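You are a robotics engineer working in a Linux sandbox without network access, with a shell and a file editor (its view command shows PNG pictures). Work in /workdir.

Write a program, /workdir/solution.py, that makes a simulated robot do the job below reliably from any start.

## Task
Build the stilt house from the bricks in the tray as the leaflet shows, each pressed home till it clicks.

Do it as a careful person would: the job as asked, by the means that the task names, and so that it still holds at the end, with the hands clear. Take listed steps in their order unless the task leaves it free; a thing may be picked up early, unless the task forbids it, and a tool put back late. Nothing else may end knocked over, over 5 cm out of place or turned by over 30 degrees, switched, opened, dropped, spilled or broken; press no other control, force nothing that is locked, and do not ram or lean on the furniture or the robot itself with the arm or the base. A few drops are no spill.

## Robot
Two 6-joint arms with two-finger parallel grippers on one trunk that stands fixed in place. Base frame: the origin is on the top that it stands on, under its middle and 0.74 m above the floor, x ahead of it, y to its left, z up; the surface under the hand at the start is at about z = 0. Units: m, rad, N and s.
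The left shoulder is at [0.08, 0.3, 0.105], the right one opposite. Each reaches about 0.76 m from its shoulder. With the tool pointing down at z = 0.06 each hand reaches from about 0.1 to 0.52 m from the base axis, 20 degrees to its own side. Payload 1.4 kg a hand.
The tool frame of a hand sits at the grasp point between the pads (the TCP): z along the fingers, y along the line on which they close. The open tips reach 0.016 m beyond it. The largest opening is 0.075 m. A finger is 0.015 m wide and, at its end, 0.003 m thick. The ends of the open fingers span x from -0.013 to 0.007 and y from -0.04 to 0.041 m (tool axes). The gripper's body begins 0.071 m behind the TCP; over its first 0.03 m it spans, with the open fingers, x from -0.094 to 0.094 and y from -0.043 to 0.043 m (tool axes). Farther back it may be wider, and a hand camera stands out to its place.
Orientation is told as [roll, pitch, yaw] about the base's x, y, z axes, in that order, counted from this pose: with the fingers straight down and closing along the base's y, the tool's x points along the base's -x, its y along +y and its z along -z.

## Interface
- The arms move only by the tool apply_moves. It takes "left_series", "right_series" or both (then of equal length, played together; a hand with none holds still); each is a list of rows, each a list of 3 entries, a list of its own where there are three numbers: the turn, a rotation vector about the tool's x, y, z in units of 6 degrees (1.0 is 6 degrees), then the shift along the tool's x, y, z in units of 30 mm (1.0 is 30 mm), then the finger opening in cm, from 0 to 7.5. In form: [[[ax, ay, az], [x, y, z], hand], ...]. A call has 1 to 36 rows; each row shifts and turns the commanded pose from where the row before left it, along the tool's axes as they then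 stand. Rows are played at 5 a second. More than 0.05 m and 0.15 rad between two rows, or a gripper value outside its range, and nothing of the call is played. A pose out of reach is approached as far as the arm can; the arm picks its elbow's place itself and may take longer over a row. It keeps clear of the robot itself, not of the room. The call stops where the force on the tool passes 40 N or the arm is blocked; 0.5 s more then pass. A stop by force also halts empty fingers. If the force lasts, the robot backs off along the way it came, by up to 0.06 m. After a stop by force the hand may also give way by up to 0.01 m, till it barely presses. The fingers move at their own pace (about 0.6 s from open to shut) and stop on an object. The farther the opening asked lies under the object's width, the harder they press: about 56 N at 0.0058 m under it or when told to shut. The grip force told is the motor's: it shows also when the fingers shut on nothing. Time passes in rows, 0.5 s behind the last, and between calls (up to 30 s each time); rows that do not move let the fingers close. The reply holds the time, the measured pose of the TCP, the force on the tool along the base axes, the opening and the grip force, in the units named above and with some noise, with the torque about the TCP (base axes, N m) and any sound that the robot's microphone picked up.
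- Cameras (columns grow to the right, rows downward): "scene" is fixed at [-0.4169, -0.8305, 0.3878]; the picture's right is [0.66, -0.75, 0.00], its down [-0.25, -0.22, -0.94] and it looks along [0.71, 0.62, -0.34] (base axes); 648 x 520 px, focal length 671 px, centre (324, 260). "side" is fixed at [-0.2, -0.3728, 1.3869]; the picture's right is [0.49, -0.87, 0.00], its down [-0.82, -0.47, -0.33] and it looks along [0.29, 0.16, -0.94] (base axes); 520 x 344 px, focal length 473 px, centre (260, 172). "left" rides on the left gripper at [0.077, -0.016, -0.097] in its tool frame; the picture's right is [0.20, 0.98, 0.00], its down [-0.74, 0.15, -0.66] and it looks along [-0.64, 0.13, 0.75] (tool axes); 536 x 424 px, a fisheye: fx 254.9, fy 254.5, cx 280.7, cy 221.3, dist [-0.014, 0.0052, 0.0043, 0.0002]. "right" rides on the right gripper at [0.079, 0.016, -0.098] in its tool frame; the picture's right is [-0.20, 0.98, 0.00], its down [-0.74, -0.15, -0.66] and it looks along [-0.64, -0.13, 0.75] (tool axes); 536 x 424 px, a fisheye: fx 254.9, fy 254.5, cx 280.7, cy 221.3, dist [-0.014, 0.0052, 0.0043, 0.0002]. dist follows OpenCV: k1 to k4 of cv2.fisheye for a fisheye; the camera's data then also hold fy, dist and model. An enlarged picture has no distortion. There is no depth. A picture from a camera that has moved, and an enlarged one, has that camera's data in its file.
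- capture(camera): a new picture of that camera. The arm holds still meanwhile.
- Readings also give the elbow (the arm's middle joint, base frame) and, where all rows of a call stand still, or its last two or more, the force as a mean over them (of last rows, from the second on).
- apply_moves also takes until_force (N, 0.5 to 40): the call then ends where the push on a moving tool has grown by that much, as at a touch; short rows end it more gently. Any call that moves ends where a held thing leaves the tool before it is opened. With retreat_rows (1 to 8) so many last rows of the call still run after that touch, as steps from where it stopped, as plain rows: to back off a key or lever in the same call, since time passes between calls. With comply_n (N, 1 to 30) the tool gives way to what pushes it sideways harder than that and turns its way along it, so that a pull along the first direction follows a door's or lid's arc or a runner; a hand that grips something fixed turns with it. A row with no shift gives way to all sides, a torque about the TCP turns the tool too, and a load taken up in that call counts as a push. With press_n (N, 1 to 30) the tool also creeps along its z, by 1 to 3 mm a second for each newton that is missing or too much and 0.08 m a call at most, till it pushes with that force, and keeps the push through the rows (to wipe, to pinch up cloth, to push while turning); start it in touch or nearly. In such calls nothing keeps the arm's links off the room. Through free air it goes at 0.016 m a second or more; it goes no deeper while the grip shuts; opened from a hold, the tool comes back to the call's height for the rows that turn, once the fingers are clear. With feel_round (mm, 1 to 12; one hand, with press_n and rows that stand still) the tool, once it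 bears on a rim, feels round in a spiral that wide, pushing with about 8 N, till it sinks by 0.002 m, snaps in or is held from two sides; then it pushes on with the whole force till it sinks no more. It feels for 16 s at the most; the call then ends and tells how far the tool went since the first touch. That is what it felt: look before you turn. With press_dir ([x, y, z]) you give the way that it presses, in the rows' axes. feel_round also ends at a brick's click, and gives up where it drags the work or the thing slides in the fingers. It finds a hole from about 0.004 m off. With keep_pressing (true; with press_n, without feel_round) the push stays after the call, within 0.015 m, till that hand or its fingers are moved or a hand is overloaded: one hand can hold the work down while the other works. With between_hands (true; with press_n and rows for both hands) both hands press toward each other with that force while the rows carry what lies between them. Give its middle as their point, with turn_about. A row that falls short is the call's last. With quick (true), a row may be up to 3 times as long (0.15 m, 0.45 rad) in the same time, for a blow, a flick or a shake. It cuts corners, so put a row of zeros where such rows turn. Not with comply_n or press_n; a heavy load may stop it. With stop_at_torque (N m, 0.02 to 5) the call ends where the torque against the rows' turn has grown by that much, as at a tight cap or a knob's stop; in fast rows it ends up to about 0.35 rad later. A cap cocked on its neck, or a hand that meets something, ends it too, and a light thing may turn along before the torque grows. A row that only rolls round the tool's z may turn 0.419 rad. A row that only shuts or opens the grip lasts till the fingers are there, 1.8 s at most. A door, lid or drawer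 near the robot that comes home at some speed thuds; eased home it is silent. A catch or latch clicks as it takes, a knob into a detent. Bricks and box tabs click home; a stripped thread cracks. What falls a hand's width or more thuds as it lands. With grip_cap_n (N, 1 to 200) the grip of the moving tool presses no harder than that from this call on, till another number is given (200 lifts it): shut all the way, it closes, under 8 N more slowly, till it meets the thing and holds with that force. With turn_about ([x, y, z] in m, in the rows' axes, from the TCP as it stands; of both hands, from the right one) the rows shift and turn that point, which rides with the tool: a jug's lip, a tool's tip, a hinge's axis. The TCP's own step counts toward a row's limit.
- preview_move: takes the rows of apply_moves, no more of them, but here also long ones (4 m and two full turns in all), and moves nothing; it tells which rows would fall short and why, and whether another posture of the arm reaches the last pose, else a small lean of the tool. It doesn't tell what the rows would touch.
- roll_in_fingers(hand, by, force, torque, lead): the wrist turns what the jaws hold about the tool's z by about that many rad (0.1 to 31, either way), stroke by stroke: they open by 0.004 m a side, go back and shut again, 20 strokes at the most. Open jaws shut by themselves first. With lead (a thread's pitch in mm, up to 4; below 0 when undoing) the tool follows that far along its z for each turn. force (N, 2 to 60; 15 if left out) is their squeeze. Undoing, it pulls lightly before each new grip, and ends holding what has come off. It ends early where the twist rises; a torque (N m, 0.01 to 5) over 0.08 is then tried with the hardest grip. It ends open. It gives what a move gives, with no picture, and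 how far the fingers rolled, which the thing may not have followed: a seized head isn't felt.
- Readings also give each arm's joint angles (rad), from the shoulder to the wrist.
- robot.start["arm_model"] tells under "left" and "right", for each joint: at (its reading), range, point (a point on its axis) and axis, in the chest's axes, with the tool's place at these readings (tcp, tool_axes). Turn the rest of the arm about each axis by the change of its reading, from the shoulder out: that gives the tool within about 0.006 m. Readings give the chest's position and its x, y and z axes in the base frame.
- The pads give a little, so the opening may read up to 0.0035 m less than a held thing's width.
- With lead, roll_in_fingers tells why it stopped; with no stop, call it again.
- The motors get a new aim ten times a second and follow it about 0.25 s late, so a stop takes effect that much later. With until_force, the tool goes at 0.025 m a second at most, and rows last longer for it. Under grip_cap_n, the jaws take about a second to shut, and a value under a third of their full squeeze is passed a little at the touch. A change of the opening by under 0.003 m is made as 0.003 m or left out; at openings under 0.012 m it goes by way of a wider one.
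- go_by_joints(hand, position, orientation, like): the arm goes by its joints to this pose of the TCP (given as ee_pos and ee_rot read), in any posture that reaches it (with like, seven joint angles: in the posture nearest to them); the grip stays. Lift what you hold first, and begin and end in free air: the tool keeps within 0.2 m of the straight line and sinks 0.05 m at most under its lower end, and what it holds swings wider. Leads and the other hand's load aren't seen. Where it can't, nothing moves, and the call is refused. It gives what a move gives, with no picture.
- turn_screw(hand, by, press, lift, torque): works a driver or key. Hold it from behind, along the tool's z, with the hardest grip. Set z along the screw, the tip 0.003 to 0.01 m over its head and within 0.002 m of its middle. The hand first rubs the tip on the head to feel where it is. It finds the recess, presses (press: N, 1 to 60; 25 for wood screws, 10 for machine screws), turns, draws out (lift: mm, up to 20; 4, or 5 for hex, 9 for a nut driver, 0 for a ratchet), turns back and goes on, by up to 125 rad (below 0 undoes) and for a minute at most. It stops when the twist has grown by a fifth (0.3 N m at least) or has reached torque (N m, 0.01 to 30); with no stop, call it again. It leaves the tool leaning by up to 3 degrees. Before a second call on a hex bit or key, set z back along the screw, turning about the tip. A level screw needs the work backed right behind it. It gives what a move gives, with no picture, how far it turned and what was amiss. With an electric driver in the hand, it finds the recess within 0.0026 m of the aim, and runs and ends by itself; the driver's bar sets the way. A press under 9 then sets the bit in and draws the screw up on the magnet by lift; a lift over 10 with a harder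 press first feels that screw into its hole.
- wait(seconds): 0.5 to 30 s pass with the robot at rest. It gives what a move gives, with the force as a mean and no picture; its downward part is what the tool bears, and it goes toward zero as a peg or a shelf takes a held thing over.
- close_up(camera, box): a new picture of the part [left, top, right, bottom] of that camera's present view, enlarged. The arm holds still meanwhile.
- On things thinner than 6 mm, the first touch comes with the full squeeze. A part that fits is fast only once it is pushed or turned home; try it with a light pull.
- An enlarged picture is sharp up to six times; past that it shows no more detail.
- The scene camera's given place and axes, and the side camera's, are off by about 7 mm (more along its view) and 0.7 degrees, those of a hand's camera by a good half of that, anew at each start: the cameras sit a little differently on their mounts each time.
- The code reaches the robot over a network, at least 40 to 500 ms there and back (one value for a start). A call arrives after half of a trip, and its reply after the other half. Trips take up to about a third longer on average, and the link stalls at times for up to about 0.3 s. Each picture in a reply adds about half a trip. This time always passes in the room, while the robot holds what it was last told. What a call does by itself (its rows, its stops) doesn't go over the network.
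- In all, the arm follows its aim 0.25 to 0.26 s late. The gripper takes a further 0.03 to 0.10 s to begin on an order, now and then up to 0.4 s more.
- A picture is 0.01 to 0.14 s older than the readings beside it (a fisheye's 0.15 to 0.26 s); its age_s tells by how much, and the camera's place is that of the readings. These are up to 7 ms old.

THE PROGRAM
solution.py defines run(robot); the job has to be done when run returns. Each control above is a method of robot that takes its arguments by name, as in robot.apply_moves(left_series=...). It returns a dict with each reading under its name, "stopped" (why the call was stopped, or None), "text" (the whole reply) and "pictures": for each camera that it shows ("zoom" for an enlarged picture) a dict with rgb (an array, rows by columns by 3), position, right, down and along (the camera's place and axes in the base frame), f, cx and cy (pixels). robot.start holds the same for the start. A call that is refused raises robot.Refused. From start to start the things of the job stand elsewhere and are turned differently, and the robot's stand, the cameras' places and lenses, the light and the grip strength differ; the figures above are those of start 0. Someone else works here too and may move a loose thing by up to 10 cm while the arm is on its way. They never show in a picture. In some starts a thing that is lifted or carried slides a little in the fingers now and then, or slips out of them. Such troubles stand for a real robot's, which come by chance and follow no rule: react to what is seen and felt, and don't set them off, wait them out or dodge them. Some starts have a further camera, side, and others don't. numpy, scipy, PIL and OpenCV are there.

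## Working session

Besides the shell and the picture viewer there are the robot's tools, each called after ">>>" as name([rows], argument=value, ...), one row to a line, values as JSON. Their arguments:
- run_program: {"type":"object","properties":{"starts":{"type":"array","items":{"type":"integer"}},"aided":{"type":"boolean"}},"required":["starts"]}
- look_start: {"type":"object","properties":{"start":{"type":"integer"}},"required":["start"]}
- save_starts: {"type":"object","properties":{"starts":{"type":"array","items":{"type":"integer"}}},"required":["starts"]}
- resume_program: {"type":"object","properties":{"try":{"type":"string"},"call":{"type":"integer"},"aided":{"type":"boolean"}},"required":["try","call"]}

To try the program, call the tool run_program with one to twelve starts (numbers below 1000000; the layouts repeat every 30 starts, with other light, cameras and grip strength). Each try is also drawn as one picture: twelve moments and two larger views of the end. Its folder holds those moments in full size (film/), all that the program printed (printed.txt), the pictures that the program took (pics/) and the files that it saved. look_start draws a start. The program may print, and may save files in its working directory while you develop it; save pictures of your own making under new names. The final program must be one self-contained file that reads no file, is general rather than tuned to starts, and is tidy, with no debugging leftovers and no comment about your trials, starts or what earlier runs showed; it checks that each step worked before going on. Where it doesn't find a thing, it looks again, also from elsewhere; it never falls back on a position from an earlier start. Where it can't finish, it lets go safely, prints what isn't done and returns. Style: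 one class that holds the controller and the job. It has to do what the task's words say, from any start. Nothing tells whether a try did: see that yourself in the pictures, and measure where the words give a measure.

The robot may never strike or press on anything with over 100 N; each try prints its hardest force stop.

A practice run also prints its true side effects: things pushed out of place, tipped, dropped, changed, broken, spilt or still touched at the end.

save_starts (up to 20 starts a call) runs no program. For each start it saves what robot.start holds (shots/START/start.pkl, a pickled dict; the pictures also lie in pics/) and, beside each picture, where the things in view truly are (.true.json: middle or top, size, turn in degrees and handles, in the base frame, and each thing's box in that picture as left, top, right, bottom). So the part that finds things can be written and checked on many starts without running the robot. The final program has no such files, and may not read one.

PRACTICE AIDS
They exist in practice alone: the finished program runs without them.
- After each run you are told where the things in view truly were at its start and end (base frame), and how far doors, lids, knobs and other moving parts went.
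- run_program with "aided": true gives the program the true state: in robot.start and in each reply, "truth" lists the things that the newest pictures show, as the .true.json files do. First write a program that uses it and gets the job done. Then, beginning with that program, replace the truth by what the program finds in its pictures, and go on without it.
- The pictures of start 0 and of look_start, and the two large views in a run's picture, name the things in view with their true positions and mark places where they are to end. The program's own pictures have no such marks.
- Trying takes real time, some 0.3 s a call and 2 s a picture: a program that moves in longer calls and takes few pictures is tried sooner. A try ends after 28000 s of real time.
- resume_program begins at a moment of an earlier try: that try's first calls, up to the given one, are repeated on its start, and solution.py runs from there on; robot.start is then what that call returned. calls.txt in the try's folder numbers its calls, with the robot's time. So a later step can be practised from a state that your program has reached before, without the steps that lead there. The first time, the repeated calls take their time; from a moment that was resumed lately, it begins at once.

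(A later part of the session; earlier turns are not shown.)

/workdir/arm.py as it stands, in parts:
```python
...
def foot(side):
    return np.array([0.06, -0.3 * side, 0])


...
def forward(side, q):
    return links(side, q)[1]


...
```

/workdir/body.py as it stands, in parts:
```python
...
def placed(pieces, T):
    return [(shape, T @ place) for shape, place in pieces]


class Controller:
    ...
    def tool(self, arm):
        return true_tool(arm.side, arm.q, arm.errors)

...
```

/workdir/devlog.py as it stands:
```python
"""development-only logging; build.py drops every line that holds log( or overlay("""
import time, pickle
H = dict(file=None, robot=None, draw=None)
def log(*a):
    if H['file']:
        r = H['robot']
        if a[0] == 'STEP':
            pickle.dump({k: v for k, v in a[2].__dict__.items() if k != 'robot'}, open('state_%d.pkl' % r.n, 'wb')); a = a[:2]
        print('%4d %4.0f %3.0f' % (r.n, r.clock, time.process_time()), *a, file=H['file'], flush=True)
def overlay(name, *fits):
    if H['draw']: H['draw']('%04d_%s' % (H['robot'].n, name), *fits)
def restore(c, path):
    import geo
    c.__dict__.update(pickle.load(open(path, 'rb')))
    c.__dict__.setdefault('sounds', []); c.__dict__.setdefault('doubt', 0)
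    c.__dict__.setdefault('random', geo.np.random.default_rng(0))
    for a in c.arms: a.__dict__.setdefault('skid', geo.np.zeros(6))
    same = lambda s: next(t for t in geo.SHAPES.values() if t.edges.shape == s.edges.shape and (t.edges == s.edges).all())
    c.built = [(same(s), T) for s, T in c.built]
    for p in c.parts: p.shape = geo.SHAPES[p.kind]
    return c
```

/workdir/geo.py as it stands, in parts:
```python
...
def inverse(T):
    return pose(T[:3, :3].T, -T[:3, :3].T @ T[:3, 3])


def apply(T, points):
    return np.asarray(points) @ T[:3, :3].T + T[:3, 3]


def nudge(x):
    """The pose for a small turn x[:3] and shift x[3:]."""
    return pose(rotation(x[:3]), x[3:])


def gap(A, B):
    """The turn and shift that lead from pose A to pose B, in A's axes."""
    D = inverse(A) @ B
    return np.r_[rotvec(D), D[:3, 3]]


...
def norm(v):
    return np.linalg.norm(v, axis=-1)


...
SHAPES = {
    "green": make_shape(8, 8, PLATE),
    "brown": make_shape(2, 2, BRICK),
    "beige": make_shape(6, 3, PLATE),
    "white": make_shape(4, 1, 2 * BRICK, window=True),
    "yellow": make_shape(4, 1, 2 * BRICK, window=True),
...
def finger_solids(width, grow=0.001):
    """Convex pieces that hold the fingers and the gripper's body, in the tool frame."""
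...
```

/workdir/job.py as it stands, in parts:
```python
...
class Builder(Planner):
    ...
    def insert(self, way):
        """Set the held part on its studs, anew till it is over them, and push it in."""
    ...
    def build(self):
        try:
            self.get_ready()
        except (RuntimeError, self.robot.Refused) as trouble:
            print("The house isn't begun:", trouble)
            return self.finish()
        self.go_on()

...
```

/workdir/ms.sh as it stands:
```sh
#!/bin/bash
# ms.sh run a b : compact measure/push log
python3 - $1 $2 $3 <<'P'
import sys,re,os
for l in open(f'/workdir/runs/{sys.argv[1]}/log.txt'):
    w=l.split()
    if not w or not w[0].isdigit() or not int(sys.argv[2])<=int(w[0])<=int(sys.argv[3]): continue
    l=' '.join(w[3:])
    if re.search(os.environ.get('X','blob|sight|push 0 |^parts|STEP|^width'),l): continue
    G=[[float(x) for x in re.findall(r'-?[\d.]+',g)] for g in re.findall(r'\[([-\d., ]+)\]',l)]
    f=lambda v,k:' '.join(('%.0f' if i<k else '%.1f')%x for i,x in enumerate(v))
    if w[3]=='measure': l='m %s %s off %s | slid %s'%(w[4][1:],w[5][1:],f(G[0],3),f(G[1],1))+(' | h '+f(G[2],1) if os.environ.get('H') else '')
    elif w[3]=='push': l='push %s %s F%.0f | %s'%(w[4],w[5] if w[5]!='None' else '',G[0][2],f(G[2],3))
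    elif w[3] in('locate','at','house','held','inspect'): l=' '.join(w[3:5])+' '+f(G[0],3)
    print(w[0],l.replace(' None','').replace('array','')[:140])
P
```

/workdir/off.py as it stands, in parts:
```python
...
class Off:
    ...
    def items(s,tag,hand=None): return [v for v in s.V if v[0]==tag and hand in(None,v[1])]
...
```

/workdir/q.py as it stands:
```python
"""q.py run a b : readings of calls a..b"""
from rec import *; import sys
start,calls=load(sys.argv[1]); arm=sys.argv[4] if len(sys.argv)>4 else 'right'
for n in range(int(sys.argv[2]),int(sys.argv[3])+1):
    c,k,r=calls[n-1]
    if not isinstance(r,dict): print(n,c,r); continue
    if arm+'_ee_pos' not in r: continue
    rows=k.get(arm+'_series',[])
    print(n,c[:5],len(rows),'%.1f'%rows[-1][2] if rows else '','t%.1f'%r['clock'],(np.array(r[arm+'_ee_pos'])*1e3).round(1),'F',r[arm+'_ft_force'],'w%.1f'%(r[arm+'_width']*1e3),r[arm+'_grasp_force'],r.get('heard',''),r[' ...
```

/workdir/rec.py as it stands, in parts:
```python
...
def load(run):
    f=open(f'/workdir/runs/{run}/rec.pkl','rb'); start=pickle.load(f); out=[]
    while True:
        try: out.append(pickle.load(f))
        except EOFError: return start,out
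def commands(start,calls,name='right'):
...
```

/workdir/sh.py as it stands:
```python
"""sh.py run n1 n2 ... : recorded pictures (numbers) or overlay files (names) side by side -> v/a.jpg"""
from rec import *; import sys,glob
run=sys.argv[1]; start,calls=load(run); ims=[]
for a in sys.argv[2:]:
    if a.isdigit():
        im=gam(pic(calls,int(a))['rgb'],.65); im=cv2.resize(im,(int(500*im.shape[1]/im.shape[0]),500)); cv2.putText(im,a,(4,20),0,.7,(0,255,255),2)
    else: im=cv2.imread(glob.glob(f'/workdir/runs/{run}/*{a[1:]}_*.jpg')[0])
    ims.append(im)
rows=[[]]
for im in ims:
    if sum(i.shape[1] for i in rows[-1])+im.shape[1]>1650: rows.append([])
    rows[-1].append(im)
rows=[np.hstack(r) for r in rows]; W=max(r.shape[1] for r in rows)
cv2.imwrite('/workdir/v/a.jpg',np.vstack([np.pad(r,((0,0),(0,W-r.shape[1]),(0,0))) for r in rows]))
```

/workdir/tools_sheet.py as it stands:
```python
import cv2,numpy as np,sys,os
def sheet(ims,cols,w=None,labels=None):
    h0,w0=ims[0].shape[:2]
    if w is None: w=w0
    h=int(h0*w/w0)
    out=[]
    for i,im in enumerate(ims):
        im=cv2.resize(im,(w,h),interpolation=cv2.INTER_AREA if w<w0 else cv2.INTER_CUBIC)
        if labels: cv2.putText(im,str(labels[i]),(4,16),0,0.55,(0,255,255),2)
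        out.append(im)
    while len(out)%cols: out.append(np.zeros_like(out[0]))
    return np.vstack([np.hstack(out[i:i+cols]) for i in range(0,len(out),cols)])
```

View /workdir/v/a.jpg

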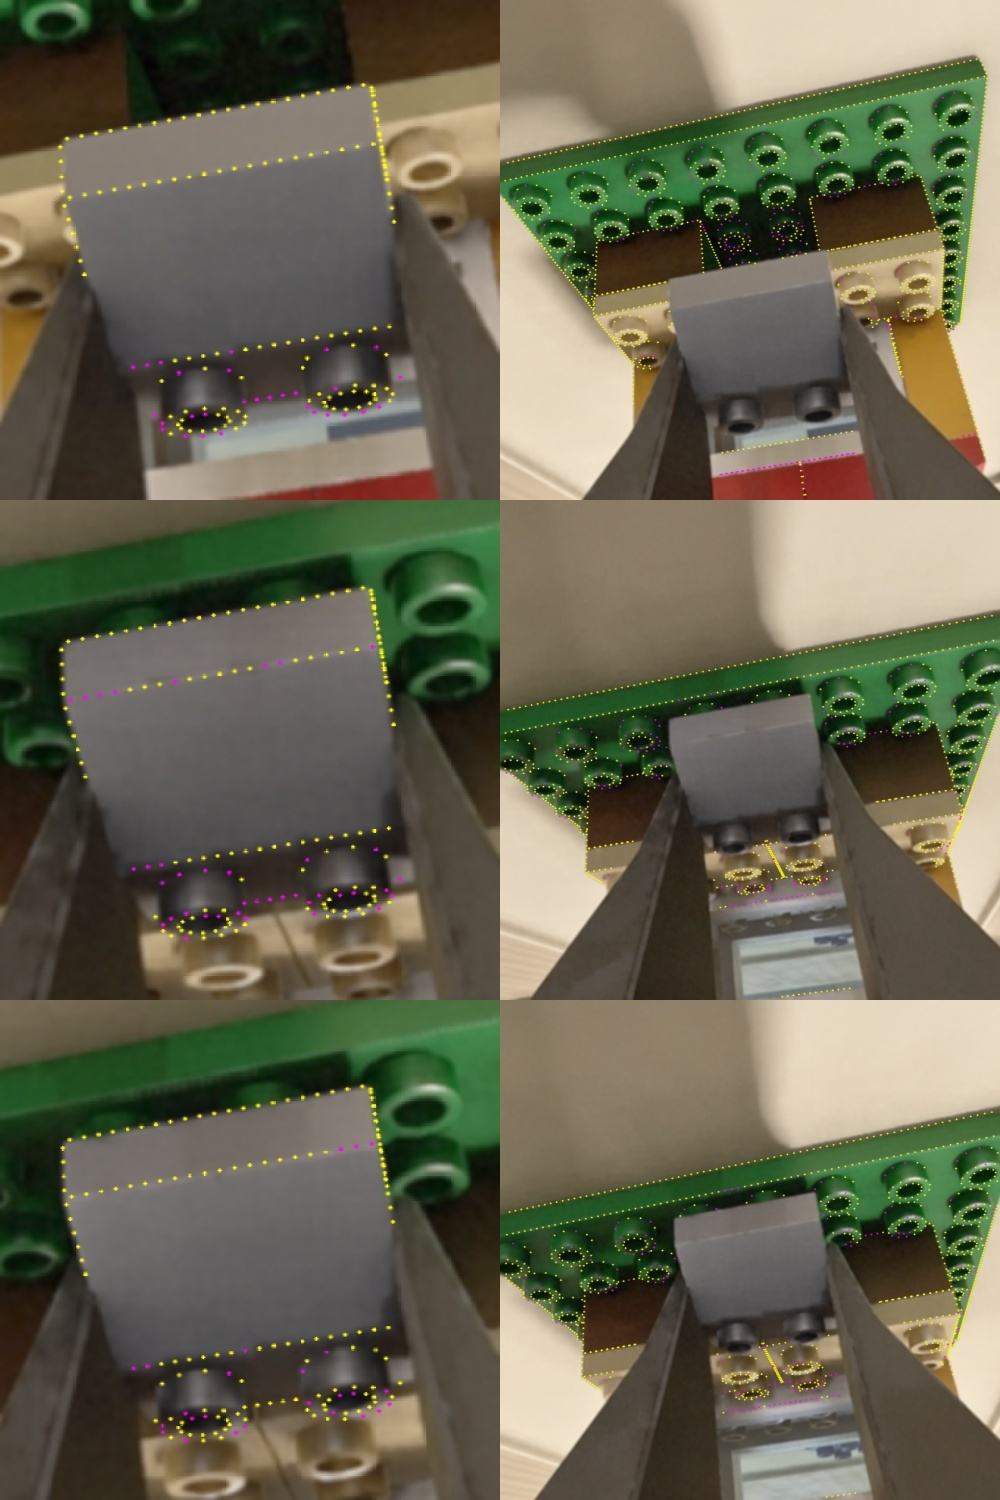

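```bash
cd /workdir && cat rec.py dbg.py; mkdir -p old19 && cp geo.py arm.py body.py see.py plan.py job.py devlog.py old19/
cat > replay.py <<'E'
"""replay.py RUN : replay a recorded run with the code in old19; dump the state at each measure -> runs/RUN/meas.pkl"""
import os; os.environ['OMP_NUM_THREADS']=os.environ['OPENBLAS_NUM_THREADS']='1'
import sys; sys.path.insert(0,'/workdir/old19')
from job import *; import pickle, copy
cv2.setNumThreads(1)
class Stop(BaseException): pass
class Fake:
    class Refused(Exception): pass
    def __init__(s,run):
        s.f=open(f'/workdir/runs/{run}/rec.pkl','rb'); s.start=pickle.load(s.f); s.n=0
    def __getattr__(s,name):
        def f(**k):
            try: nm,kk,r=pickle.load(s.f)
            except EOFError: raise Stop('eof')
            s.n+=1
            if nm!=name: raise Stop(f'mismatch at {s.n}: {nm} {name}')
            if isinstance(r,str): raise s.Refused(r)
            if 'pictures' in r: r['pictures']={a:dict(p,rgb=cv2.imdecode(p['rgb'],1)) for a,p in r['pictures'].items()}
            return r
        return f
run=sys.argv[1]; out=[]
class B(Builder):
    def look(s,arm,c,r):
        s.lastview=v=super().look(arm,c,r); s.lastlook=(c,r); return v
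    def measure(s,arm,place,reach=0.004):
        h=arm.held; before=s.base.copy(); reply=s.reply
        off=super().measure(arm,place,reach); v=s.lastview
        out.append(dict(n=s.robot.n,kind=h.kind,taken=h.taken,heldT=h.T,deeper=h.deeper,place=place,before=before,base=s.base,nbuilt=len(s.built),built=[T for _,T in s.built],
            mount=arm.mount,width=arm.width,reach=reach,off=off,tool=v.tool,camera=v.camera,q=v.q,pic=dict(v.picture,rgb=cv2.imencode('.png',v.picture['rgb'])[1]),look=s.lastlook,
            phase=s.phase,F=reply[arm.name+'_ft_force'],sounds=list(s.sounds),aim=s.aimT))
        return off
    def descend(s,arm,T,down,skid=0):
        s.phase='air' if np.isscalar(skid) else 'peck'; s.aimT=T; return super().descend(arm,T,down,skid)
    def travel(s,*a): s.phase='hover'; s.aimT=None; return super().travel(*a)
    def push(s,arm,T,p,f):
        s.phase='push%d'%f; r=super().push(arm,T,p,f); out.append(dict(n=s.robot.n,phase='pushed',force=f,felt=r,heard=s.reply.get('heard'),tilt=gap(T,s.tool(arm)))); return r
try: B(Fake(run)).build()
except Stop as e: print(run,e)
pickle.dump(out,open(f'/workdir/runs/{run}/meas.pkl','wb')); print(run,len(out))
E
(ls runs | grep ^019 | xargs -P2 -n1 python3 replay.py) 2>&1 | tail -30
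```

```text
from body import *
import pickle
def load(run):
    f=open(f'/workdir/runs/{run}/rec.pkl','rb'); start=pickle.load(f); out=[]
    while True:
        try: out.append(pickle.load(f))
        except EOFError: return start,out
def commands(start,calls,name='right'):
    side=1 if name=='right' else -1; T=read_tool(start,name); out=[]
    for i,(c,k,r) in enumerate(calls):
        if c=='go_by_joints' and k['hand']==name: o=k['orientation']; T=pose(rz(o[2])@ry(o[1])@rx(o[0])@DOWN,k['position'])
        elif c=='apply_moves' and name+'_series' in k:
            for w,p,g in k[name+'_series']: T=T@nudge(np.r_[np.radians(6)*np.array(w),.03*np.array(p)])
        else: continue
        if isinstance(r,dict): out.append((i+1,backward(side,T),backward(side,read_tool(r,name)),r))
    return out
def pic(calls,n):
    p=dict(next(iter(calls[n-1][2]['pictures'].values()))); p['rgb']=cv2.imdecode(p['rgb'],1); return p
def gam(rgb,g=.7): return (255*(rgb[...,::-1]/255.)**g).astype('uint8')
from geo import *
import pickle
from tools_sheet import sheet
def campose(p): return pose(np.array([p['right'],p['down'],p['along']]).T,p['position'])
def truth_pose(t): return pose(rz(np.radians(t['yaw'])),[t['centre'][0],t['centre'][1],t['foot_top_z'][0]])
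def show(patch,z=2,gam=.6): return cv2.resize((255*(patch.rgb[...,::-1]/255.)**gam).astype('uint8'),None,fx=z,fy=z,interpolation=cv2.INTER_CUBIC)
def dots(im,patch,edges,T,col=(0,255,255),merits=None):
    z=im.shape[0]/len(patch.valid)
    for i,u in enumerate((edge_pixels(patch,edges,T)[0]+.5)*z-.5):
        c=col if merits is None or merits[i]>.15 else (255,0,255)
        cv2.circle(im,(int(round(u[0]*8)),int(round(u[1]*8))),7,c,-1,cv2.LINE_AA,3)
    return im
Still running in the background as job /tmp/bash_jobs.1000/d90c2dcf584f (pid 6642).
```

```bash
cd /workdir && ./ms.sh 019_start108 415 470; echo; ./ms.sh 019_start110 478 560 | cut -c1-150; echo; ./ms.sh 019_start113 470 520
```

```text
416 locate 0.56 0 0 -0 0.4 1.9 2.3
418 locate 0.57 0 0 -5 1.4 -0.6 0.8
420 at grip -16 6 -5 1.6 7.0 6.9
422 at grip 9 -2 -2 -0.5 -3.4 -2.9
424 at grip 2 -11 -2 -2.3 -1.2 -5.6
426 TROUBLE the yellow part isn't between the fingers
430 house 0.57 0 3 -0 -0.3 -0.8 0.4
435 PLAN yellow ('yellow', 'left', ([257.93, 57.58]), ([272.94, 244.23]), np.float64(2.0), 'lean 0')
439 locate 0.49 -0 -0 -2 0.5 -0.7 1.1
441 locate 0.51 -0 -1 1 -0.5 0.6 -0.1
443 at grip -6 -2 -1 0.4 -0.9 -0.4
447 held 0.49 11 -10 -6 0.3 0.5 -0.2
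451 PLAN yellow ('yellow', 'right', 'direct', ([257.93, 57.58]), np.float64(2.9), 'lean 14')
455 locate 0.57 -0 0 -9 1.7 0.1 -1.3
457 locate 0.56 -0 0 -6 1.4 -0.9 -0.2
459 at grip -1 10 -1 2.4 -1.1 2.0
461 at grip 3 3 -3 1.1 -0.2 1.5
463 at grip -1 1 -3 -0.6 -0.3 0.2
467 m .48 .50 off -12 -4 8 2.4 -8.9 41.7 | slid 3 1.4 -0.3 -1.0
470 m .50 .51 off -3 -2 4 1.1 -1.0 8.4 | slid 1 1.4 -0.5 -1.0

478 locate 0.43 0 0 -1 -0.1 4.4 2.9
480 locate 0.45 -0 0 -7 2.1 -1.7 0.2
482 at grip 22 9 3 1.0 -6.7 10.5
484 at grip -10 -9 2 -1.0 2.6 -5.5
486 at grip -5 -3 4 -0.2 1.3 -3.5
488 TROUBLE the yellow part isn't between the fingers
492 house 0.39 0 -3 -2 0.5 -0.3 -0.3
497 PLAN yellow ('yellow', 'right', 'direct', ([250.8 , 168.62]), np.float64(2.7), 'lean 14')
500 locate 0.45 0 -0 -19 -1.5 3.8 2.9
502 locate 0.46 0 -0 -2 1.2 -0.0 1.4
504 at grip -4 6 0 -0.3 0.5 2.0
506 at grip 2 -6 -1 0.0 -1.0 0.9
510 m .43 .42 off -57 -7 -11 -0.9 3.6 42.5 | slid 22 0.8 -0.7 2.5
513 m .37 .43 off 34 2 13 -0.7 1.7 9.1 | slid -3 2.0 -0.0 -0.5
516 m .34 .41 off -11 2 -12 -0.5 1.1 2.2 | slid 17 1.2 -0.5 1.4
517 push 6  F10 | 8 3 7 0.7 1.5 -0.8
518 m .33 .42 off -10 1 -8 -0.9 1.1 2.8 | slid 11 1.5 -0.4 0.6
519 push 12  F16 | 6 5 5 1.0 1.3 -0.3
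520 m .36 .42 off -4 2 -5 -1.2 1.2 2.9 | slid -6 1.6 -0.3 0.3
521 push 18  F22 | 3 7 5 1.4 1.2 0.8
522 m .35 .41 off 1 4 -5 -1.1 1.2 2.7 | slid 1 1.5 -0.3 0.4
523 push 24  F27 | -8 15 8 3.7 2.4 4.5
524 m .39 .41 off 6 8 -5 -3.3 1.2 5.0 | slid 9 3.1 -0.0 -2.3
526 m .36 .41 off 1 0 -1 -1.4 1.1 3.0 | slid -10 1.7 -0.3 0.2
529 m .36 .42 off 11 1 3 -1.6 1.2 4.5 | slid 1 3.2 0.1 -2.5
532 m .39 .42 off -28 4 -9 1.4 -0.7 4.0 | slid -12 2.3 -0.2 -0.9
535 m .41 .40 off -1 2 -3 0.8 -0.6 2.3 | slid 2 1.5 -0.4 0.3
536 push 6  F12 | -1 1 3 -0.3 -0.4 0.6
537 m .43 .41 off 4 -0 -3 0.3 -0.3 1.6 | slid 0 2.0 -0.3 -0.3
538 push 12 click F16 | 1 2 2 0.2 -0.1 3.0
542 inspect 0.42 0 -3 -0 -0.0 -0.1 -0.2
542 SET yellow ['click'] -0.00022020856047867687
542 PLAN yellow ('yellow', 'left', ([315.85, 129.1 ]), ([306.35, 139.82]), np.float64(0.7), 'lean 52')
546 locate 0.51 1 1 -1 -1.4 -2.8 -3.7
548 locate 0.53 1 2 2 0.6 0.2 0.8
550 at grip -0 -13 5 -4.1 0.9 -0.1
552 at grip -1 -6 -5 -1.0 -0.2 -0.4
556 held 0.57 1 13 -4 -0.6 0.3 -0.4
560 PLAN yellow ('yellow', 'left', ([299.16, 131.01]), ([319.16, 131.01]), np.float64(2.0), 'lean 0')

471 locate 0.44 1 1 -2 1.9 -0.8 -0.7
473 at grip 22 27 4 2.6 -6.6 9.4
475 at grip -10 -11 1 -3.0 3.7 -7.1
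477 at grip -8 -14 0 -1.9 0.5 -3.2
479 TROUBLE the white part isn't between the fingers
483 house 0.48 1 -2 -5 0.0 -1.0 0.3
489 PLAN white False
520 PLAN white ('white', 'right', ([208.1 , 170.46]), ([160.51, 184.87]), np.float64(0.3), 'lean 58')
```

```bash
cd /workdir && python3 q.py 019_start108 416 427; python3 q.py 019_start110 479 488;  python3 sh.py 019_start108 @0418 431 >/dev/null 2>&1; ls runs/019_start108/ | head -30 | tr '\n' ' '; ls runs/019_start108/film | head -20
```

```text
417 apply 3 3.0 t664.8 [291.3 148.3  78. ] F [-1.1, 0.0, -0.6] w29.6 0.0   
419 apply 3 3.0 t667.0 [285.7 155.9  68.8] F [0.6, 0.9, 1.7] w29.6 0.2   
420 apply 7 3.0 t669.3 [297.4 142.5  58.7] F [4.2, 5.9, 4.0] w29.6 0.7   
421 apply 3 3.0 t670.8 [286.2 159.3  79.7] F [-2.0, -5.7, -1.8] w29.6 0.0   
422 apply 7 3.0 t673.0 [290.3 150.3  48.7] F [2.1, 6.7, 0.6] w29.6 0.0   
423 apply 3 3.0 t674.7 [288.7 158.9  80. ] F [-1.2, -4.0, -0.1] w29.6 0.0   
424 apply 7 3.0 t677.0 [290.9 147.9  45.6] F [-0.5, 1.1, -0.5] w29.6 0.0   
425 apply 2 0.0 t678.5 [291.  147.9  45.8] F [-1.3, -2.6, -1.7] w0.0 43.3   
426 apply 2 3.0 t680.0 [291.5 148.5  47. ] F [0.3, 1.9, -0.5] w30.0 0.0   
427 apply 5 3.0 t681.9 [291.4 149.2  68. ] F [-2.3, -3.7, -2.7] w30.0 0.0   
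479 apply 3 3.0 t716.1 [308.  128.1  76.6] F [-3.4, -6.6, -2.0] w29.7 0.1   
481 apply 2 3.0 t717.9 [320.7 124.2  76.4] F [-4.2, -6.9, -2.3] w29.7 0.0   
482 apply 7 3.0 t720.1 [302.9 131.2  60.1] F [3.3, 7.3, 5.3] w29.8 0.2   
483 apply 3 3.0 t721.6 [320.3 125.3  76.1] F [-4.7, -6.4, -2.2] w29.7 0.1   
484 apply 7 3.0 t723.8 [310.8 126.6  43.9] F [5.3, 7.1, 1.5] w29.7 0.0   
485 apply 4 3.0 t725.4 [319.5 123.2  75.5] F [-5.3, -6.5, -2.3] w29.7 0.0   
486 apply 7 3.0 t727.6 [310.1 127.7  46.1] F [5.1, 7.6, 1.3] w29.7 0.1   
487 apply 2 0.0 t729.0 [310.  128.3  46.4] F [5.6, 7.4, 1.3] w0.0 40.8   
488 apply 2 3.0 t730.9 [310.7 128.   45.6] F [-0.2, -0.5, -1.1] w30.0 0.0   
0045_sight.jpg 0048_sight.jpg 0051_sight.jpg 0054_sight.jpg 0057_sight.jpg 0061_sight.jpg 0064_sight.jpg 0067_sight.jpg 0071_house.jpg 0121_locate.jpg 0123_locate.jpg 0129_measure.jpg 0132_measure.jpg 0135_measure.jpg 0137_measure.jpg 0139_measure.jpg 0141_measure.jpg 0144_measure.jpg 0146_measure.jpg 0148_measure.jpg 0150_measure.jpg 0153_measure.jpg 0155_measure.jpg 0160_inspect.jpg 0163_locate.jpg 0165_locate.jpg 0171_measure.jpg 0174_measure.jpg 0177_measure.jpg 0179_measure.jpg 00_0s.png
01_36s.png
02_86s.png
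03_133s.png
04_188s.png
05_268s.png
06_414s.png
07_577s.png
08_713s.png
09_835s.png
10_1032s.png
11_1180s.png
```

```bash
cd /workdir && X='blob|sight|push|STEP|^width|^measure|^at grip' ./ms.sh 019_start110 560 2000 | cut -c1-130 | head -60; ls /tmp/bash_jobs.1000/d90c2dcf584f; cat /tmp/bash_jobs.1000/d90c2dcf584f/stdout | tail -15; ls runs/019*/meas.pkl
```

```text
560 PLAN yellow ('yellow', 'left', ([299.16, 131.01]), ([319.16, 131.01]), np.float64(2.0), 'lean 0')
563 locate 0.42 -0 -1 11 -3.7 -1.1 -2.9
565 locate 0.48 -0 -1 -7 0.2 -1.2 -0.8
571 held 0.47 62 -23 -3 0.6 0.5 -2.3
575 PLAN yellow ('yellow', 'right', 'direct', ([299.16, 131.01]), np.float64(2.7), 'lean 14')
579 locate 0.41 -0 0 -6 -0.2 2.1 -0.1
581 locate 0.43 -0 0 -6 2.4 -1.1 -0.1
589 TROUBLE the yellow part isn't between the fingers
593 house 0.37 0 -5 1 0.4 -0.0 -0.3
597 PLAN yellow ('yellow', 'right', 'direct', ([301.31, 131.98]), np.float64(3.0), 'lean 14')
600 locate 0.41 0 0 -2 -0.7 -0.1 -0.1
602 locate 0.43 -0 0 6 -1.7 1.1 0.1
610 TROUBLE the yellow part isn't between the fingers
614 house 0.39 1 -4 1 -0.4 0.2 -0.1
619 PLAN yellow ('yellow', 'left', ([281.06, 134.32]), ([289.85, 138.96]), np.float64(1.3), 'lean 46')
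623 locate 0.49 1 1 -5 -0.9 -1.9 -4.0
625 locate 0.52 1 2 0 0.3 -0.3 0.9
635 held 0.52 -2 11 -2 -0.5 0.1 -0.9
639 PLAN yellow ('yellow', 'right', 'direct', ([279.16, 131.01]), np.float64(6.5), 'lean 0')
643 locate 0.52 -1 1 -4 3.8 4.9 -1.1
643 TROUBLE the yellow part can't be taken that way
646 house 0.39 1 -4 0 0.1 0.2 0.1
651 PLAN yellow ('yellow', 'left', ([279.16, 151.01]), ([282.98, 135.93]), np.float64(3.0), 'lean 0')
655 locate 0.50 0 -0 5 -0.7 -1.9 -1.8
657 locate 0.50 1 -1 1 0.6 0.5 -0.5
665 held 0.51 22 -20 -1 -0.6 0.4 -1.7
669 PLAN yellow ('yellow', 'right', 'direct', ([279.16, 151.01]), np.float64(4.9), 'lean 14')
673 locate 0.45 0 -0 -2 -1.7 2.9 -0.2
675 locate 0.47 0 -0 -0 0.4 0.2 -0.1
683 TROUBLE the yellow part isn't between the fingers
687 house 0.39 -1 -5 -3 0.5 -0.9 -0.0
693 PLAN yellow False
722 parts [('beige', 77, 671, 0.33, -1), ('red', 424, 37, 0.57, 1), ('blue', 324, 256, 0.6, 1), ('black', 262, -424, 0.48, 1), ('g
722 PLAN yellow ('blue', 'left', ([439.16, 171.01]), ([323.66, 255.57]), np.float64(-0.0), 'lean 0')
726 locate 0.61 -0 -0 -8 -0.6 0.6 -0.6
728 locate 0.59 -0 -0 5 0.6 1.6 -0.1
734 held 0.41 -1 -8 3 -3.3 0.5 0.2
738 PLAN yellow
767 parts [('red', 424, 37, 0.57, 1), ('black', 262, -424, 0.48, 1), ('grey', 401, -382, 0.41, 1), ('red', 388, -304, 0.46, 1), ('
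767 PLAN yellow
796 parts [('red', 424, 37, 0.57, 1), ('black', 262, -424, 0.48, 1), ('grey', 401, -382, 0.41, 1), ('red', 388, -304, 0.46, 1), ('
796 PLAN yellow
797 END
pid
stderr
stdout
waiter
def pic(calls,n):
    p=dict(next(iter(calls[n-1][2]['pictures'].values()))); p['rgb']=cv2.imdecode(p['rgb'],1); return p
def gam(rgb,g=.7): return (255*(rgb[...,::-1]/255.)**g).astype('uint8')
from geo import *
import pickle
from tools_sheet import sheet
def campose(p): return pose(np.array([p['right'],p['down'],p['along']]).T,p['position'])
def truth_pose(t): return pose(rz(np.radians(t['yaw'])),[t['centre'][0],t['centre'][1],t['foot_top_z'][0]])
def show(patch,z=2,gam=.6): return cv2.resize((255*(patch.rgb[...,::-1]/255.)**gam).astype('uint8'),None,fx=z,fy=z,interpolation=cv2.INTER_CUBIC)
def dots(im,patch,edges,T,col=(0,255,255),merits=None):
    z=im.shape[0]/len(patch.valid)
    for i,u in enumerate((edge_pixels(patch,edges,T)[0]+.5)*z-.5):
        c=col if merits is None or merits[i]>.15 else (255,0,255)
        cv2.circle(im,(int(round(u[0]*8)),int(round(u[1]*8))),7,c,-1,cv2.LINE_AA,3)
    return im
runs/019_start106/meas.pkl
runs/019_start107/meas.pkl
runs/019_start108/meas.pkl
runs/019_start109/meas.pkl
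runs/019_start110/meas.pkl
runs/019_start111/meas.pkl
runs/019_start112/meas.pkl
runs/019_start113/meas.pkl
```

```bash
cd /workdir && cat q4.py; python3 q4.py 019_start110 578 589; ./ms.sh 019_start110 578 610; python3 sh.py 019_start110 579 581 
```

```text
from rec import *; import sys
np.set_printoptions(precision=0,suppress=True,linewidth=200)
start,calls=load(sys.argv[1])
for n,cmd,q,r in commands(start,calls):
    if int(sys.argv[2])<=n<=int(sys.argv[3]): print(n,len(calls[n-1][1].get('right_series',[])),'cmd-q',(cmd-q)*1e3,'q',q*1e3,(np.array(r['right_ee_pos'])*1e3).round(1).tolist(),r['right_ft_force'])
580 3 cmd-q [-7. 19. -7.  5. 14. 14.] q [1058.  904.  700. 1301. 1554.   32.] [295.8, 127.0, 75.9] [-4.8, -8.0, -3.3]
582 3 cmd-q [ -7.  22. -11.   8. -16. -13.] q [1022.  923.  664. 1316. 1518.  -18.] [309.0, 122.6, 76.4] [-3.6, -5.0, -1.6]
583 7 cmd-q [ -1.  -7.  16. -19.  26.   5.] q [1063.  864.  838. 1196. 1543.   41.] [291.0, 128.7, 60.3] [3.5, 6.2, 4.5]
584 3 cmd-q [ -8.  24. -21.  14. -12. -15.] q [1022.  922.  674. 1310. 1514.  -15.] [308.1, 122.8, 74.7] [-5.6, -7.2, -3.2]
585 7 cmd-q [  3.   4.  33. -32.  15.  14.] q [1055.  866.  819. 1206. 1560.   28.] [298.1, 126.3, 64.0] [3.3, 5.7, 7.2]
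586 3 cmd-q [ -7.  34. -34.  26. -15. -11.] q [1022.  911.  687. 1298. 1517.  -20.] [309.2, 122.9, 76.3] [-6.0, -6.9, -2.3]
587 7 cmd-q [  4.  19.  31. -32.  12.  12.] q [1054.  862.  828. 1198. 1560.   32.] [298.4, 126.3, 63.8] [2.3, 2.5, 6.3]
588 2 cmd-q [  0.  19.  33. -30.  15.   7.] q [1058.  862.  826. 1196. 1557.   38.] [296.6, 128.7, 64.5] [0.3, 3.4, 6.9]
589 2 cmd-q [ -1.  21.  29. -25.  10.   8.] q [1060.  860.  830. 1191. 1563.   37.] [297.1, 128.7, 64.1] [1.6, 3.7, 7.1]
579 locate 0.41 -0 0 -6 -0.2 2.1 -0.1
581 locate 0.43 -0 0 -6 2.4 -1.1 -0.1
583 at grip 14 14 -0 1.4 -6.2 10.4
585 at grip -5 21 4 4.0 1.3 13.8
587 at grip -5 24 -0 4.1 1.5 13.6
589 TROUBLE the yellow part isn't between the fingers
593 house 0.37 0 -5 1 0.4 -0.0 -0.3
597 PLAN yellow ('yellow', 'right', 'direct', ([301.31, 131.98]), np.float64(3.0), 'lean 14')
600 locate 0.41 0 0 -2 -0.7 -0.1 -0.1
602 locate 0.43 -0 0 6 -1.7 1.1 0.1
604 at grip 26 10 4 2.6 -11.2 3.9
606 at grip -29 -31 -5 -5.9 9.8 -18.2
608 at grip -2 -24 2 -4.6 2.0 -8.7
610 TROUBLE the yellow part isn't between the fingers
```

View /workdir/v/a.jpg

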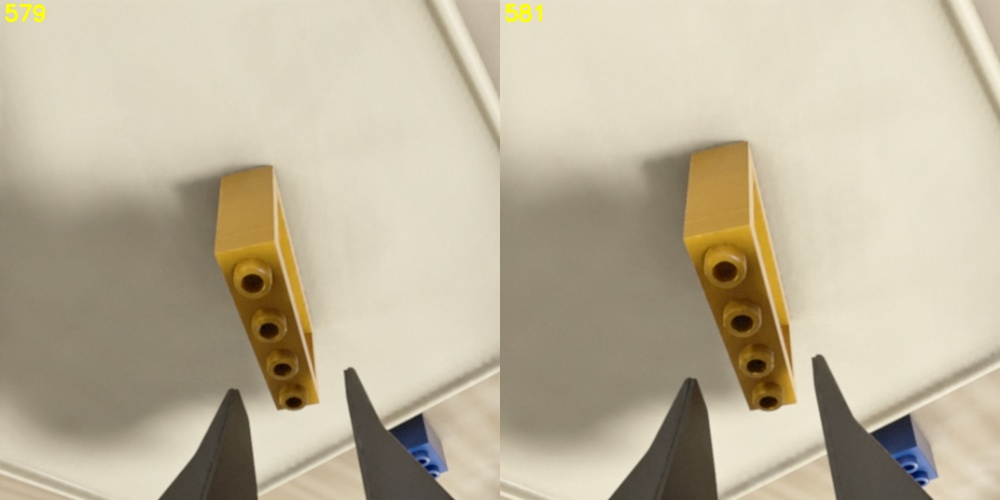

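```bash
cd /workdir && tail -13 /tmp/bash_jobs.1000/d90c2dcf584f/stdout | tr '\n' ';'; cat > mm.py <<'E'
import os; os.environ['OMP_NUM_THREADS']=os.environ['OPENBLAS_NUM_THREADS']='1'
from job import *; import pickle,glob,sys
from dbg import show,dots
cv2.setNumThreads(1); np.set_printoptions(precision=1,suppress=True,linewidth=200)
C=Controller.__new__(Controller)
def inserts(run):
    out=[]
    for m in pickle.load(open(f'/workdir/runs/{run}/meas.pkl','rb')):
        m=NS(**m)
        if m.phase=='hover': out.append([])
        out[-1].append(m)
    return out
def view(m):
    return NS(picture=dict(m.pic,rgb=cv2.imdecode(m.pic['rgb'],1)),q=m.q,tool=m.tool,camera=m.camera,hand=[(s,m.tool) for s in finger_solids(m.width)])
def house(m): return [(SHAPES[k],T) for k,T in zip(['green']+[k for k,_ in HOUSE],m.built)]
RUNS=sorted(os.path.basename(d) for d in glob.glob('/workdir/runs/019_*'))
E
cat > t30.py <<'E'
from mm import *
# held fits in free air: free pitch vs. pitch fixed at 'taken'
for run in RUNS:
    for ins in inserts(run)[:40]:
        row=''
        for m in ins[:2]:
            if m.phase=='pushed': continue
            v=view(m); sh=SHAPES[m.kind]; roll=0.03 if sh.window else 0.004
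            a=C.fit(v,[(sh,m.taken)],v.tool,(roll,0.1,0.01,0.01,0.002,0.01),0.008,others=placed(house(m),m.before))
            b=C.fit(v,[(sh,m.taken)],v.tool,(roll/2,0.002,0.003,0.01,0.002,0.01),0.008,others=placed(house(m),m.before))
            f=lambda x:'%.2f %4.0f %4.0f %4.0f %4.1f %4.1f %4.1f'%(x.score,*gap(v.tool,x.T)*1e3)
            row+=' | '+f(a)+'  '+f(b)
        print(run[-3:],'%4d'%ins[0].n,ins[0].kind[:3],row,flush=True)
E
python3 t30.py > t30.out; wc -l t30.out; python3 - <<'E'
import numpy as np,collections
np.set_printoptions(precision=2,suppress=True,linewidth=200)
D=collections.defaultdict(list)
for l in open('/workdir/t30.out'):
    w=l.replace('|','').split()
    if len(w)==31: D[w[2]].append(list(map(float,w[3:])))
for k,v in D.items():
    v=np.array(v).reshape(-1,2,2,7)
    print(k,len(v))
    for j,n in enumerate(('free','fixed')):
        print('  ',n,'median',np.median(v[:,1,j],0),'sd',v[:,1,j].std(0),'hover-air sd',(v[:,1,j]-v[:,0,j]).std(0)[1:])
E
```

```text
019_start111 490;Not built in: beige, white, white, yellow, yellow, red, red, black, grey, blue;019_start112 133;Not built in: white, yellow, yellow, red, red, black, grey, blue;019_start113 152;Not built in: beige, white, white, yellow, yellow, red, red, black, grey, blue;019_start116 115;Not built in: white, white, yellow, yellow, red, red, black, grey, blue;019_start115 315;Not built in: beige, white, white, yellow, yellow, red, red, black, grey, blue;019_start117 82;Not built in: white, yellow, yellow, red, red, black, grey, blue;019_start118 118;149 t30.out
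bro 55
   free median [  0.5   0.  -11.   -1.    0.9  -0.4  -1.2] sd [ 0.07  0.6  12.16  2.71  1.23  0.25  0.87] hover-air sd [0.48 7.77 1.48 0.35 0.12 0.43]
   fixed median [ 0.48  0.    0.    0.    0.8  -0.4  -1.1 ] sd [0.06 0.   0.23 0.4  1.18 0.25 0.79] hover-air sd [0.   0.23 0.32 0.34 0.13 0.43]
bei 25
   free median [ 0.48  0.    2.   -3.    0.3  -0.2  -0.5 ] sd [0.08 0.79 9.03 7.76 0.84 0.26 0.9 ] hover-air sd [0.61 3.26 1.11 0.07 0.07 0.2 ]
   fixed median [ 0.45  0.    0.   -2.    0.3  -0.2  -0.4 ] sd [0.09 0.32 0.87 3.39 0.84 0.27 0.86] hover-air sd [0.2  0.39 0.8  0.05 0.05 0.15]
whi 26
   free median [  0.45 -15.    -4.    -5.5    0.3   -0.55  -0.25] sd [ 0.04 21.48 10.95  3.81  0.93  0.41  1.05] hover-air sd [ 9.66 10.21  1.53  0.58  0.17  0.77]
   fixed median [  0.42 -14.     0.    -1.     0.4   -0.65  -0.3 ] sd [ 0.05 18.32  0.27  0.72  0.8   0.31  0.74] hover-air sd [9.05 0.   0.42 0.23 0.1  0.27]
yel 10
   free median [ 0.51 -6.   -5.5   1.    1.3  -0.45 -0.8 ] sd [ 0.06 23.57  7.97  5.23  1.07  0.3   0.99] hover-air sd [12.17  8.74  1.92  0.58  0.25  1.22]
   fixed median [ 0.48 -5.    0.    0.5   1.35 -0.45 -0.8 ] sd [ 0.07 18.87  0.4   1.    0.87  0.2   0.75] hover-air sd [3.31 0.3  0.49 0.23 0.09 0.29]
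red 7
   free median [ 0.47  0.   -4.   -1.    0.4  -0.3  -0.5 ] sd [0.04 1.28 7.21 5.36 0.77 0.19 0.41] hover-air sd [0.   6.48 1.03 0.12 0.06 0.22]
   fixed median [ 0.42  0.    0.    0.    0.4  -0.3  -0.6 ] sd [0.03 0.64 0.49 1.46 0.75 0.16 0.45] hover-air sd [0.53 0.   0.76 0.12 0.06 0.19]
bla 3
   free median [  0.42   0.   -22.     0.     0.6   -0.4   -0.4 ] sd [0.02 0.47 2.45 4.9  0.42 0.21 0.33] hover-air sd [0.47 6.02 2.36 0.29 0.12 0.49]
   fixed median [ 0.36  0.    0.    0.    1.1  -0.2  -0.7 ] sd [0.02 0.   0.47 0.94 0.45 0.14 0.73] hover-air sd [0.   0.   0.47 0.26 0.14 0.31]
gre 22
   free median [ 0.53  0.   42.5   0.    0.7   0.   -2.15] sd [0.02 0.   8.32 1.51 0.61 0.11 0.35] hover-air sd [ 0.21 12.32  1.34  0.19  0.07  0.19]
   fixed median [ 0.47  0.    0.    0.    0.6  -0.1  -1.45] sd [0.03 0.   0.   0.21 0.6  0.13 0.46] hover-air sd [0.   0.   0.29 0.71 0.06 0.82]
blu 1
   free median [  0.34   1.   -19.    -3.     1.6   -0.7   -1.7 ] sd [0. 0. 0. 0. 0. 0. 0.] hover-air sd [0. 0. 0. 0. 0. 0.]
   fixed median [ 0.31  0.    0.    0.    1.6  -0.7  -1.8 ] sd [0. 0. 0. 0. 0. 0. 0.] hover-air sd [0. 0. 0. 0. 0. 0.]
```

```bash
cd /workdir && cat > t31.py <<'E'
from mm import *
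import collections
A={}
for l in open('t30.out'):
    w=l.replace('|','').split()
    if len(w)==31: A[w[0],int(w[1])]=np.array(list(map(float,w[3:]))).reshape(2,2,7)
D=collections.defaultdict(list); CAP=collections.defaultdict(list)
for run in RUNS:
    for ins in inserts(run)[:40]:
        a=A.get((run[-3:],ins[0].n))
        if a is None: continue
        x=a[1,1,1:]*1e-3; H=nudge(x)@ins[0].taken
        zs=[];row=[]
        for i,m in enumerate(ins):
            if m.phase=='peck':
                off=gap(m.base@m.place,m.tool@H)*1e3; 
                # in tool-aligned horizontal axes: toward camera, sideways
                eye=apply(inverse(m.base@m.place),m.camera[:3,3]); u=np.r_[eye[:2]/norm(eye[:2])]; w=np.array([-u[1],u[0]])
                o=np.r_[off[3:5]@u,off[3:5]@w,off[5]]
                nxt=[]
                for k in ins[i+1:]:
                    if k.phase=='peck': break
                    if k.phase=='pushed' and k.force: nxt.append(k)
                res='' if not nxt else ('C%d'%nxt[-1].force if any(k.heard and 'click' in k.heard for k in nxt) else 'n%d'%nxt[-1].force)
                row.append((o,res,m.F[2],off[:3]))
                if res: CAP[m.kind].append((o,res,off[:3]))
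                elif norm(o[:2])>1.5: zs.append(o[2])
        if len(zs)>1: D[ins[0].kind].append((np.median(zs),np.std(zs),len(zs)))
for k,v in D.items(): print(k,' '.join('%.1f±%.1f'%x[:2] for x in v))
for k in ('brown','beige','white','yellow'):
    print(k)
    for c in 'Cn': print('  ',c,' '.join('(%.1f %.1f %.1f)%s'%(*o,r[1:]) for o,r,t in CAP[k][:60] if r[0]==c))
E
python3 t31.py
```

```text
brown 4.4±0.0 4.3±0.0 3.3±0.0 4.3±0.1 4.8±0.1 3.7±0.1 3.5±0.1 4.4±0.3 4.1±0.1 4.6±0.3 4.3±0.3 3.5±0.2 5.0±0.1 3.9±0.0 3.9±0.0 5.2±0.0 4.5±0.8 3.8±0.1 4.5±0.1 3.6±0.0 3.6±0.0 4.3±0.0 4.8±0.2
beige 4.8±0.1 4.2±0.0 5.0±0.1 4.4±0.1 5.0±0.1 6.3±0.3 6.4±0.2 6.0±0.2 5.6±0.1 4.8±0.0 6.9±1.1 4.5±0.8
yellow 3.8±0.1 4.1±0.1 3.7±0.0 4.0±0.2
grey 25.6±7.0 25.4±0.2 25.6±0.1 26.4±9.8 5.2±0.1 4.9±0.1 4.9±0.1 4.9±0.1 4.6±0.3 5.2±0.2 5.1±0.2 4.9±0.1 5.3±0.2 5.1±0.2 5.0±0.2 4.7±0.2 4.9±0.2 4.8±0.2 4.9±0.2 4.8±0.2 4.7±0.2 4.8±0.2
white 5.1±0.1 4.3±0.0 5.0±0.0 4.1±0.0 6.0±0.4 5.1±0.1 5.0±0.1 5.3±0.2 5.3±0.1 4.9±0.2 5.3±0.1 5.6±0.1 5.3±0.3 5.2±0.2 6.1±0.2 5.3±0.2
red 4.3±0.1 4.2±0.1
brown
   C (-1.0 0.6 2.3)33 (-0.3 0.5 4.3)12 (-0.7 0.0 2.4)12 (-0.9 0.2 1.9)24 (-0.9 -0.6 4.6)12 (-0.2 0.0 3.2)12 (-0.8 -0.0 2.6)12 (0.7 -0.3 4.1)12 (-0.3 -0.5 3.4)12 (-0.6 0.0 2.8)12 (-0.3 0.0 3.1)12
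   n (1.8 1.4 4.8)12 (-0.3 -0.6 3.3)12 (-0.9 -0.8 3.4)12 (-0.3 -1.3 3.3)12 (0.4 -1.6 3.3)12 (-1.2 -1.3 3.2)12 (-0.2 -0.6 3.2)12 (-0.1 -1.0 3.2)12 (0.4 0.3 4.5)29 (0.5 -0.3 4.9)12 (0.3 -0.6 4.5)29 (-0.8 -1.0 5.1)12 (0.4 -0.6 3.2)24 (0.2 1.3 3.8)12 (0.7 0.1 3.8)29 (0.0 -0.2 3.1)33 (1.1 0.1 3.9)29 (2.6 -1.1 3.2)12 (-0.5 1.2 3.1)12 (1.2 -1.0 3.2)12 (-0.0 -1.2 3.5)29 (0.4 0.9 4.7)29 (0.4 0.2 4.0)24 (-1.5 -0.1 3.9)12 (0.1 -1.4 3.9)12 (0.0 0.9 3.9)12 (-0.1 -1.1 3.9)12 (-0.1 -1.3 3.8)12 (-2.1 0.8 3.9)12 (1.4 -2.5 3.9)12 (0.6 0.5 4.0)12 (0.7 -0.8 4.0)12 (-1.8 0.3 4.7)12 (0.1 -1.6 4.0)12 (0.9 0.0 4.0)12 (-1.1 -0.9 4.0)12 (-1.2 -0.3 4.0)12 (0.2 -1.2 3.5)12 (-0.5 1.3 3.5)12 (-1.0 -1.7 3.8)12 (0.7 0.6 3.5)12 (-1.3 -0.7 3.4)12 (-1.4 -1.3 3.5)12 (-1.8 1.7 3.4)12 (0.6 -0.4 3.4)12 (0.6 0.1 3.3)12 (0.3 -0.3 3.2)24 (0.4 0.5 3.3)18 (0.6 -0.1 3.3)12
beige
   C (-0.0 0.7 4.7)29 (-0.0 0.1 3.2)24 (0.2 0.0 4.0)24 (0.1 -0.1 3.6)24 (0.1 0.6 5.0)18 (-0.0 -0.0 3.6)18 (0.3 0.1 4.2)24 (0.2 -0.2 4.8)24 (0.3 -0.0 3.7)18 (0.2 -0.2 3.9)18 (0.1 -0.1 3.6)18 (-0.1 0.1 3.0)24 (0.2 -0.1 3.6)18 (0.4 -0.1 4.4)18 (0.3 -0.1 4.4)24 (-0.0 -0.0 3.8)18 (0.2 -0.0 3.6)12 (0.7 -0.2 4.6)24 (-0.2 -0.4 4.0)29 (0.3 -0.0 4.3)24 (0.0 0.2 3.6)18
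   n (1.2 0.1 4.3)12 (-1.2 -0.7 4.4)12 (-0.9 0.7 4.3)12 (-0.8 0.5 4.4)12
white
   C (0.2 -0.0 3.9)12 (0.4 -0.4 3.7)29 (0.3 -0.1 3.9)6 (0.0 0.0 3.4)12 (0.4 -0.0 4.1)12 (0.8 -0.0 3.9)12 (0.7 -0.1 4.1)18 (0.3 -0.1 4.1)12 (0.3 -0.6 4.0)12 (0.5 0.0 4.1)12 (-0.0 0.2 3.0)12 (-0.0 0.0 3.8)12 (0.7 0.0 3.9)12
   n (-0.8 -0.2 4.6)12 (0.7 -0.5 4.5)12 (0.9 -0.1 5.1)12 (1.0 -0.9 4.9)12 (0.7 0.5 5.0)12 (-0.1 -0.2 3.8)33 (-0.9 -0.1 4.7)12
yellow
   C (-0.7 0.4 2.9)24 (0.0 0.2 2.6)6 (-0.9 -0.2 3.0)12 (-0.5 -0.1 3.1)12 (-0.2 0.3 3.1)12 (-1.0 0.5 2.4)12 (-0.9 0.2 2.9)12 (-0.0 -0.6 3.1)12 (-0.4 -0.0 2.7)12 (-0.9 -0.1 3.2)29
   n (0.4 0.4 3.8)12 (0.1 0.2 4.1)18 (-1.5 -0.0 3.6)12 (2.1 -1.9 3.9)24 (0.6 -0.1 4.3)12 (1.2 -0.4 3.9)12 (-1.3 -0.2 3.7)12 (1.6 0.5 3.8)12
```

```bash
cd /workdir && cat > t32.py <<'E'
from mm import *
import rec
for run in RUNS:
    start,calls=rec.load(run); CM={n:(c,q) for n,c,q,r in rec.commands(start,calls)}; del calls
    E=[];V=[];R=[]
    for ins in inserts(run)[:40]:
        P=[m for m in ins if m.phase=='peck' and m.n-1 in CM and 0.003<m.off[5]<0.0056]
        if len(P)<3 or np.abs(CM[P[0].n-1][1]-P[0].q).max()>.01: continue
        b=rz(P[0].q[0])
        e=np.array([(forward(1,CM[m.n-1][1])[:3,3]-forward(1,CM[m.n-1][0])[:3,3])@b for m in P])*1e3
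        # vision minus encoders: where the house seems to be
        v=np.array([(m.base@m.place)[:3,3]@b for m in P])*1e3
        E.append(np.diff(e,axis=0)/2**.5); V.append(np.diff(v,axis=0)/2**.5); R.append(norm(P[0].base[:2,3]-foot(1)[:2]))
    if E:
        E=np.vstack(E);V=np.vstack(V); mad=lambda x:np.round(1.48*np.median(np.abs(x),0),2)
        print(run[-3:],len(E),'reach %.2f'%np.mean(R),'landing sd (radial, tangential, z)',mad(E).tolist(),' house seen sd',mad(V).tolist())
E
python3 t32.py
```

```text
106 98 reach 0.28 landing sd (radial, tangential, z) [0.66, 0.4, 0.75]  house seen sd [0.1, 0.15, 0.1]
107 97 reach 0.29 landing sd (radial, tangential, z) [0.61, 0.64, 0.49]  house seen sd [0.19, 0.15, 0.14]
108 14 reach 0.30 landing sd (radial, tangential, z) [0.25, 0.28, 0.31]  house seen sd [0.08, 0.07, 0.08]
109 41 reach 0.20 landing sd (radial, tangential, z) [0.47, 0.39, 0.62]  house seen sd [0.21, 0.32, 0.16]
110 18 reach 0.34 landing sd (radial, tangential, z) [0.59, 0.55, 0.28]  house seen sd [0.11, 0.15, 0.1]
111 242 reach 0.26 landing sd (radial, tangential, z) [0.71, 0.45, 0.38]  house seen sd [0.14, 0.17, 0.12]
112 13 reach 0.25 landing sd (radial, tangential, z) [0.65, 0.27, 0.78]  house seen sd [0.06, 0.19, 0.1]
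113 23 reach 0.33 landing sd (radial, tangential, z) [0.77, 0.71, 0.39]  house seen sd [0.18, 0.13, 0.08]
115 122 reach 0.23 landing sd (radial, tangential, z) [0.78, 0.51, 0.44]  house seen sd [0.12, 0.13, 0.11]
116 14 reach 0.28 landing sd (radial, tangential, z) [0.78, 0.53, 0.35]  house seen sd [0.14, 0.16, 0.17]
117 8 reach 0.35 landing sd (radial, tangential, z) [1.27, 0.39, 0.45]  house seen sd [0.09, 0.13, 0.12]
118 25 reach 0.34 landing sd (radial, tangential, z) [0.69, 0.44, 0.44]  house seen sd [0.1, 0.23, 0.08]
```

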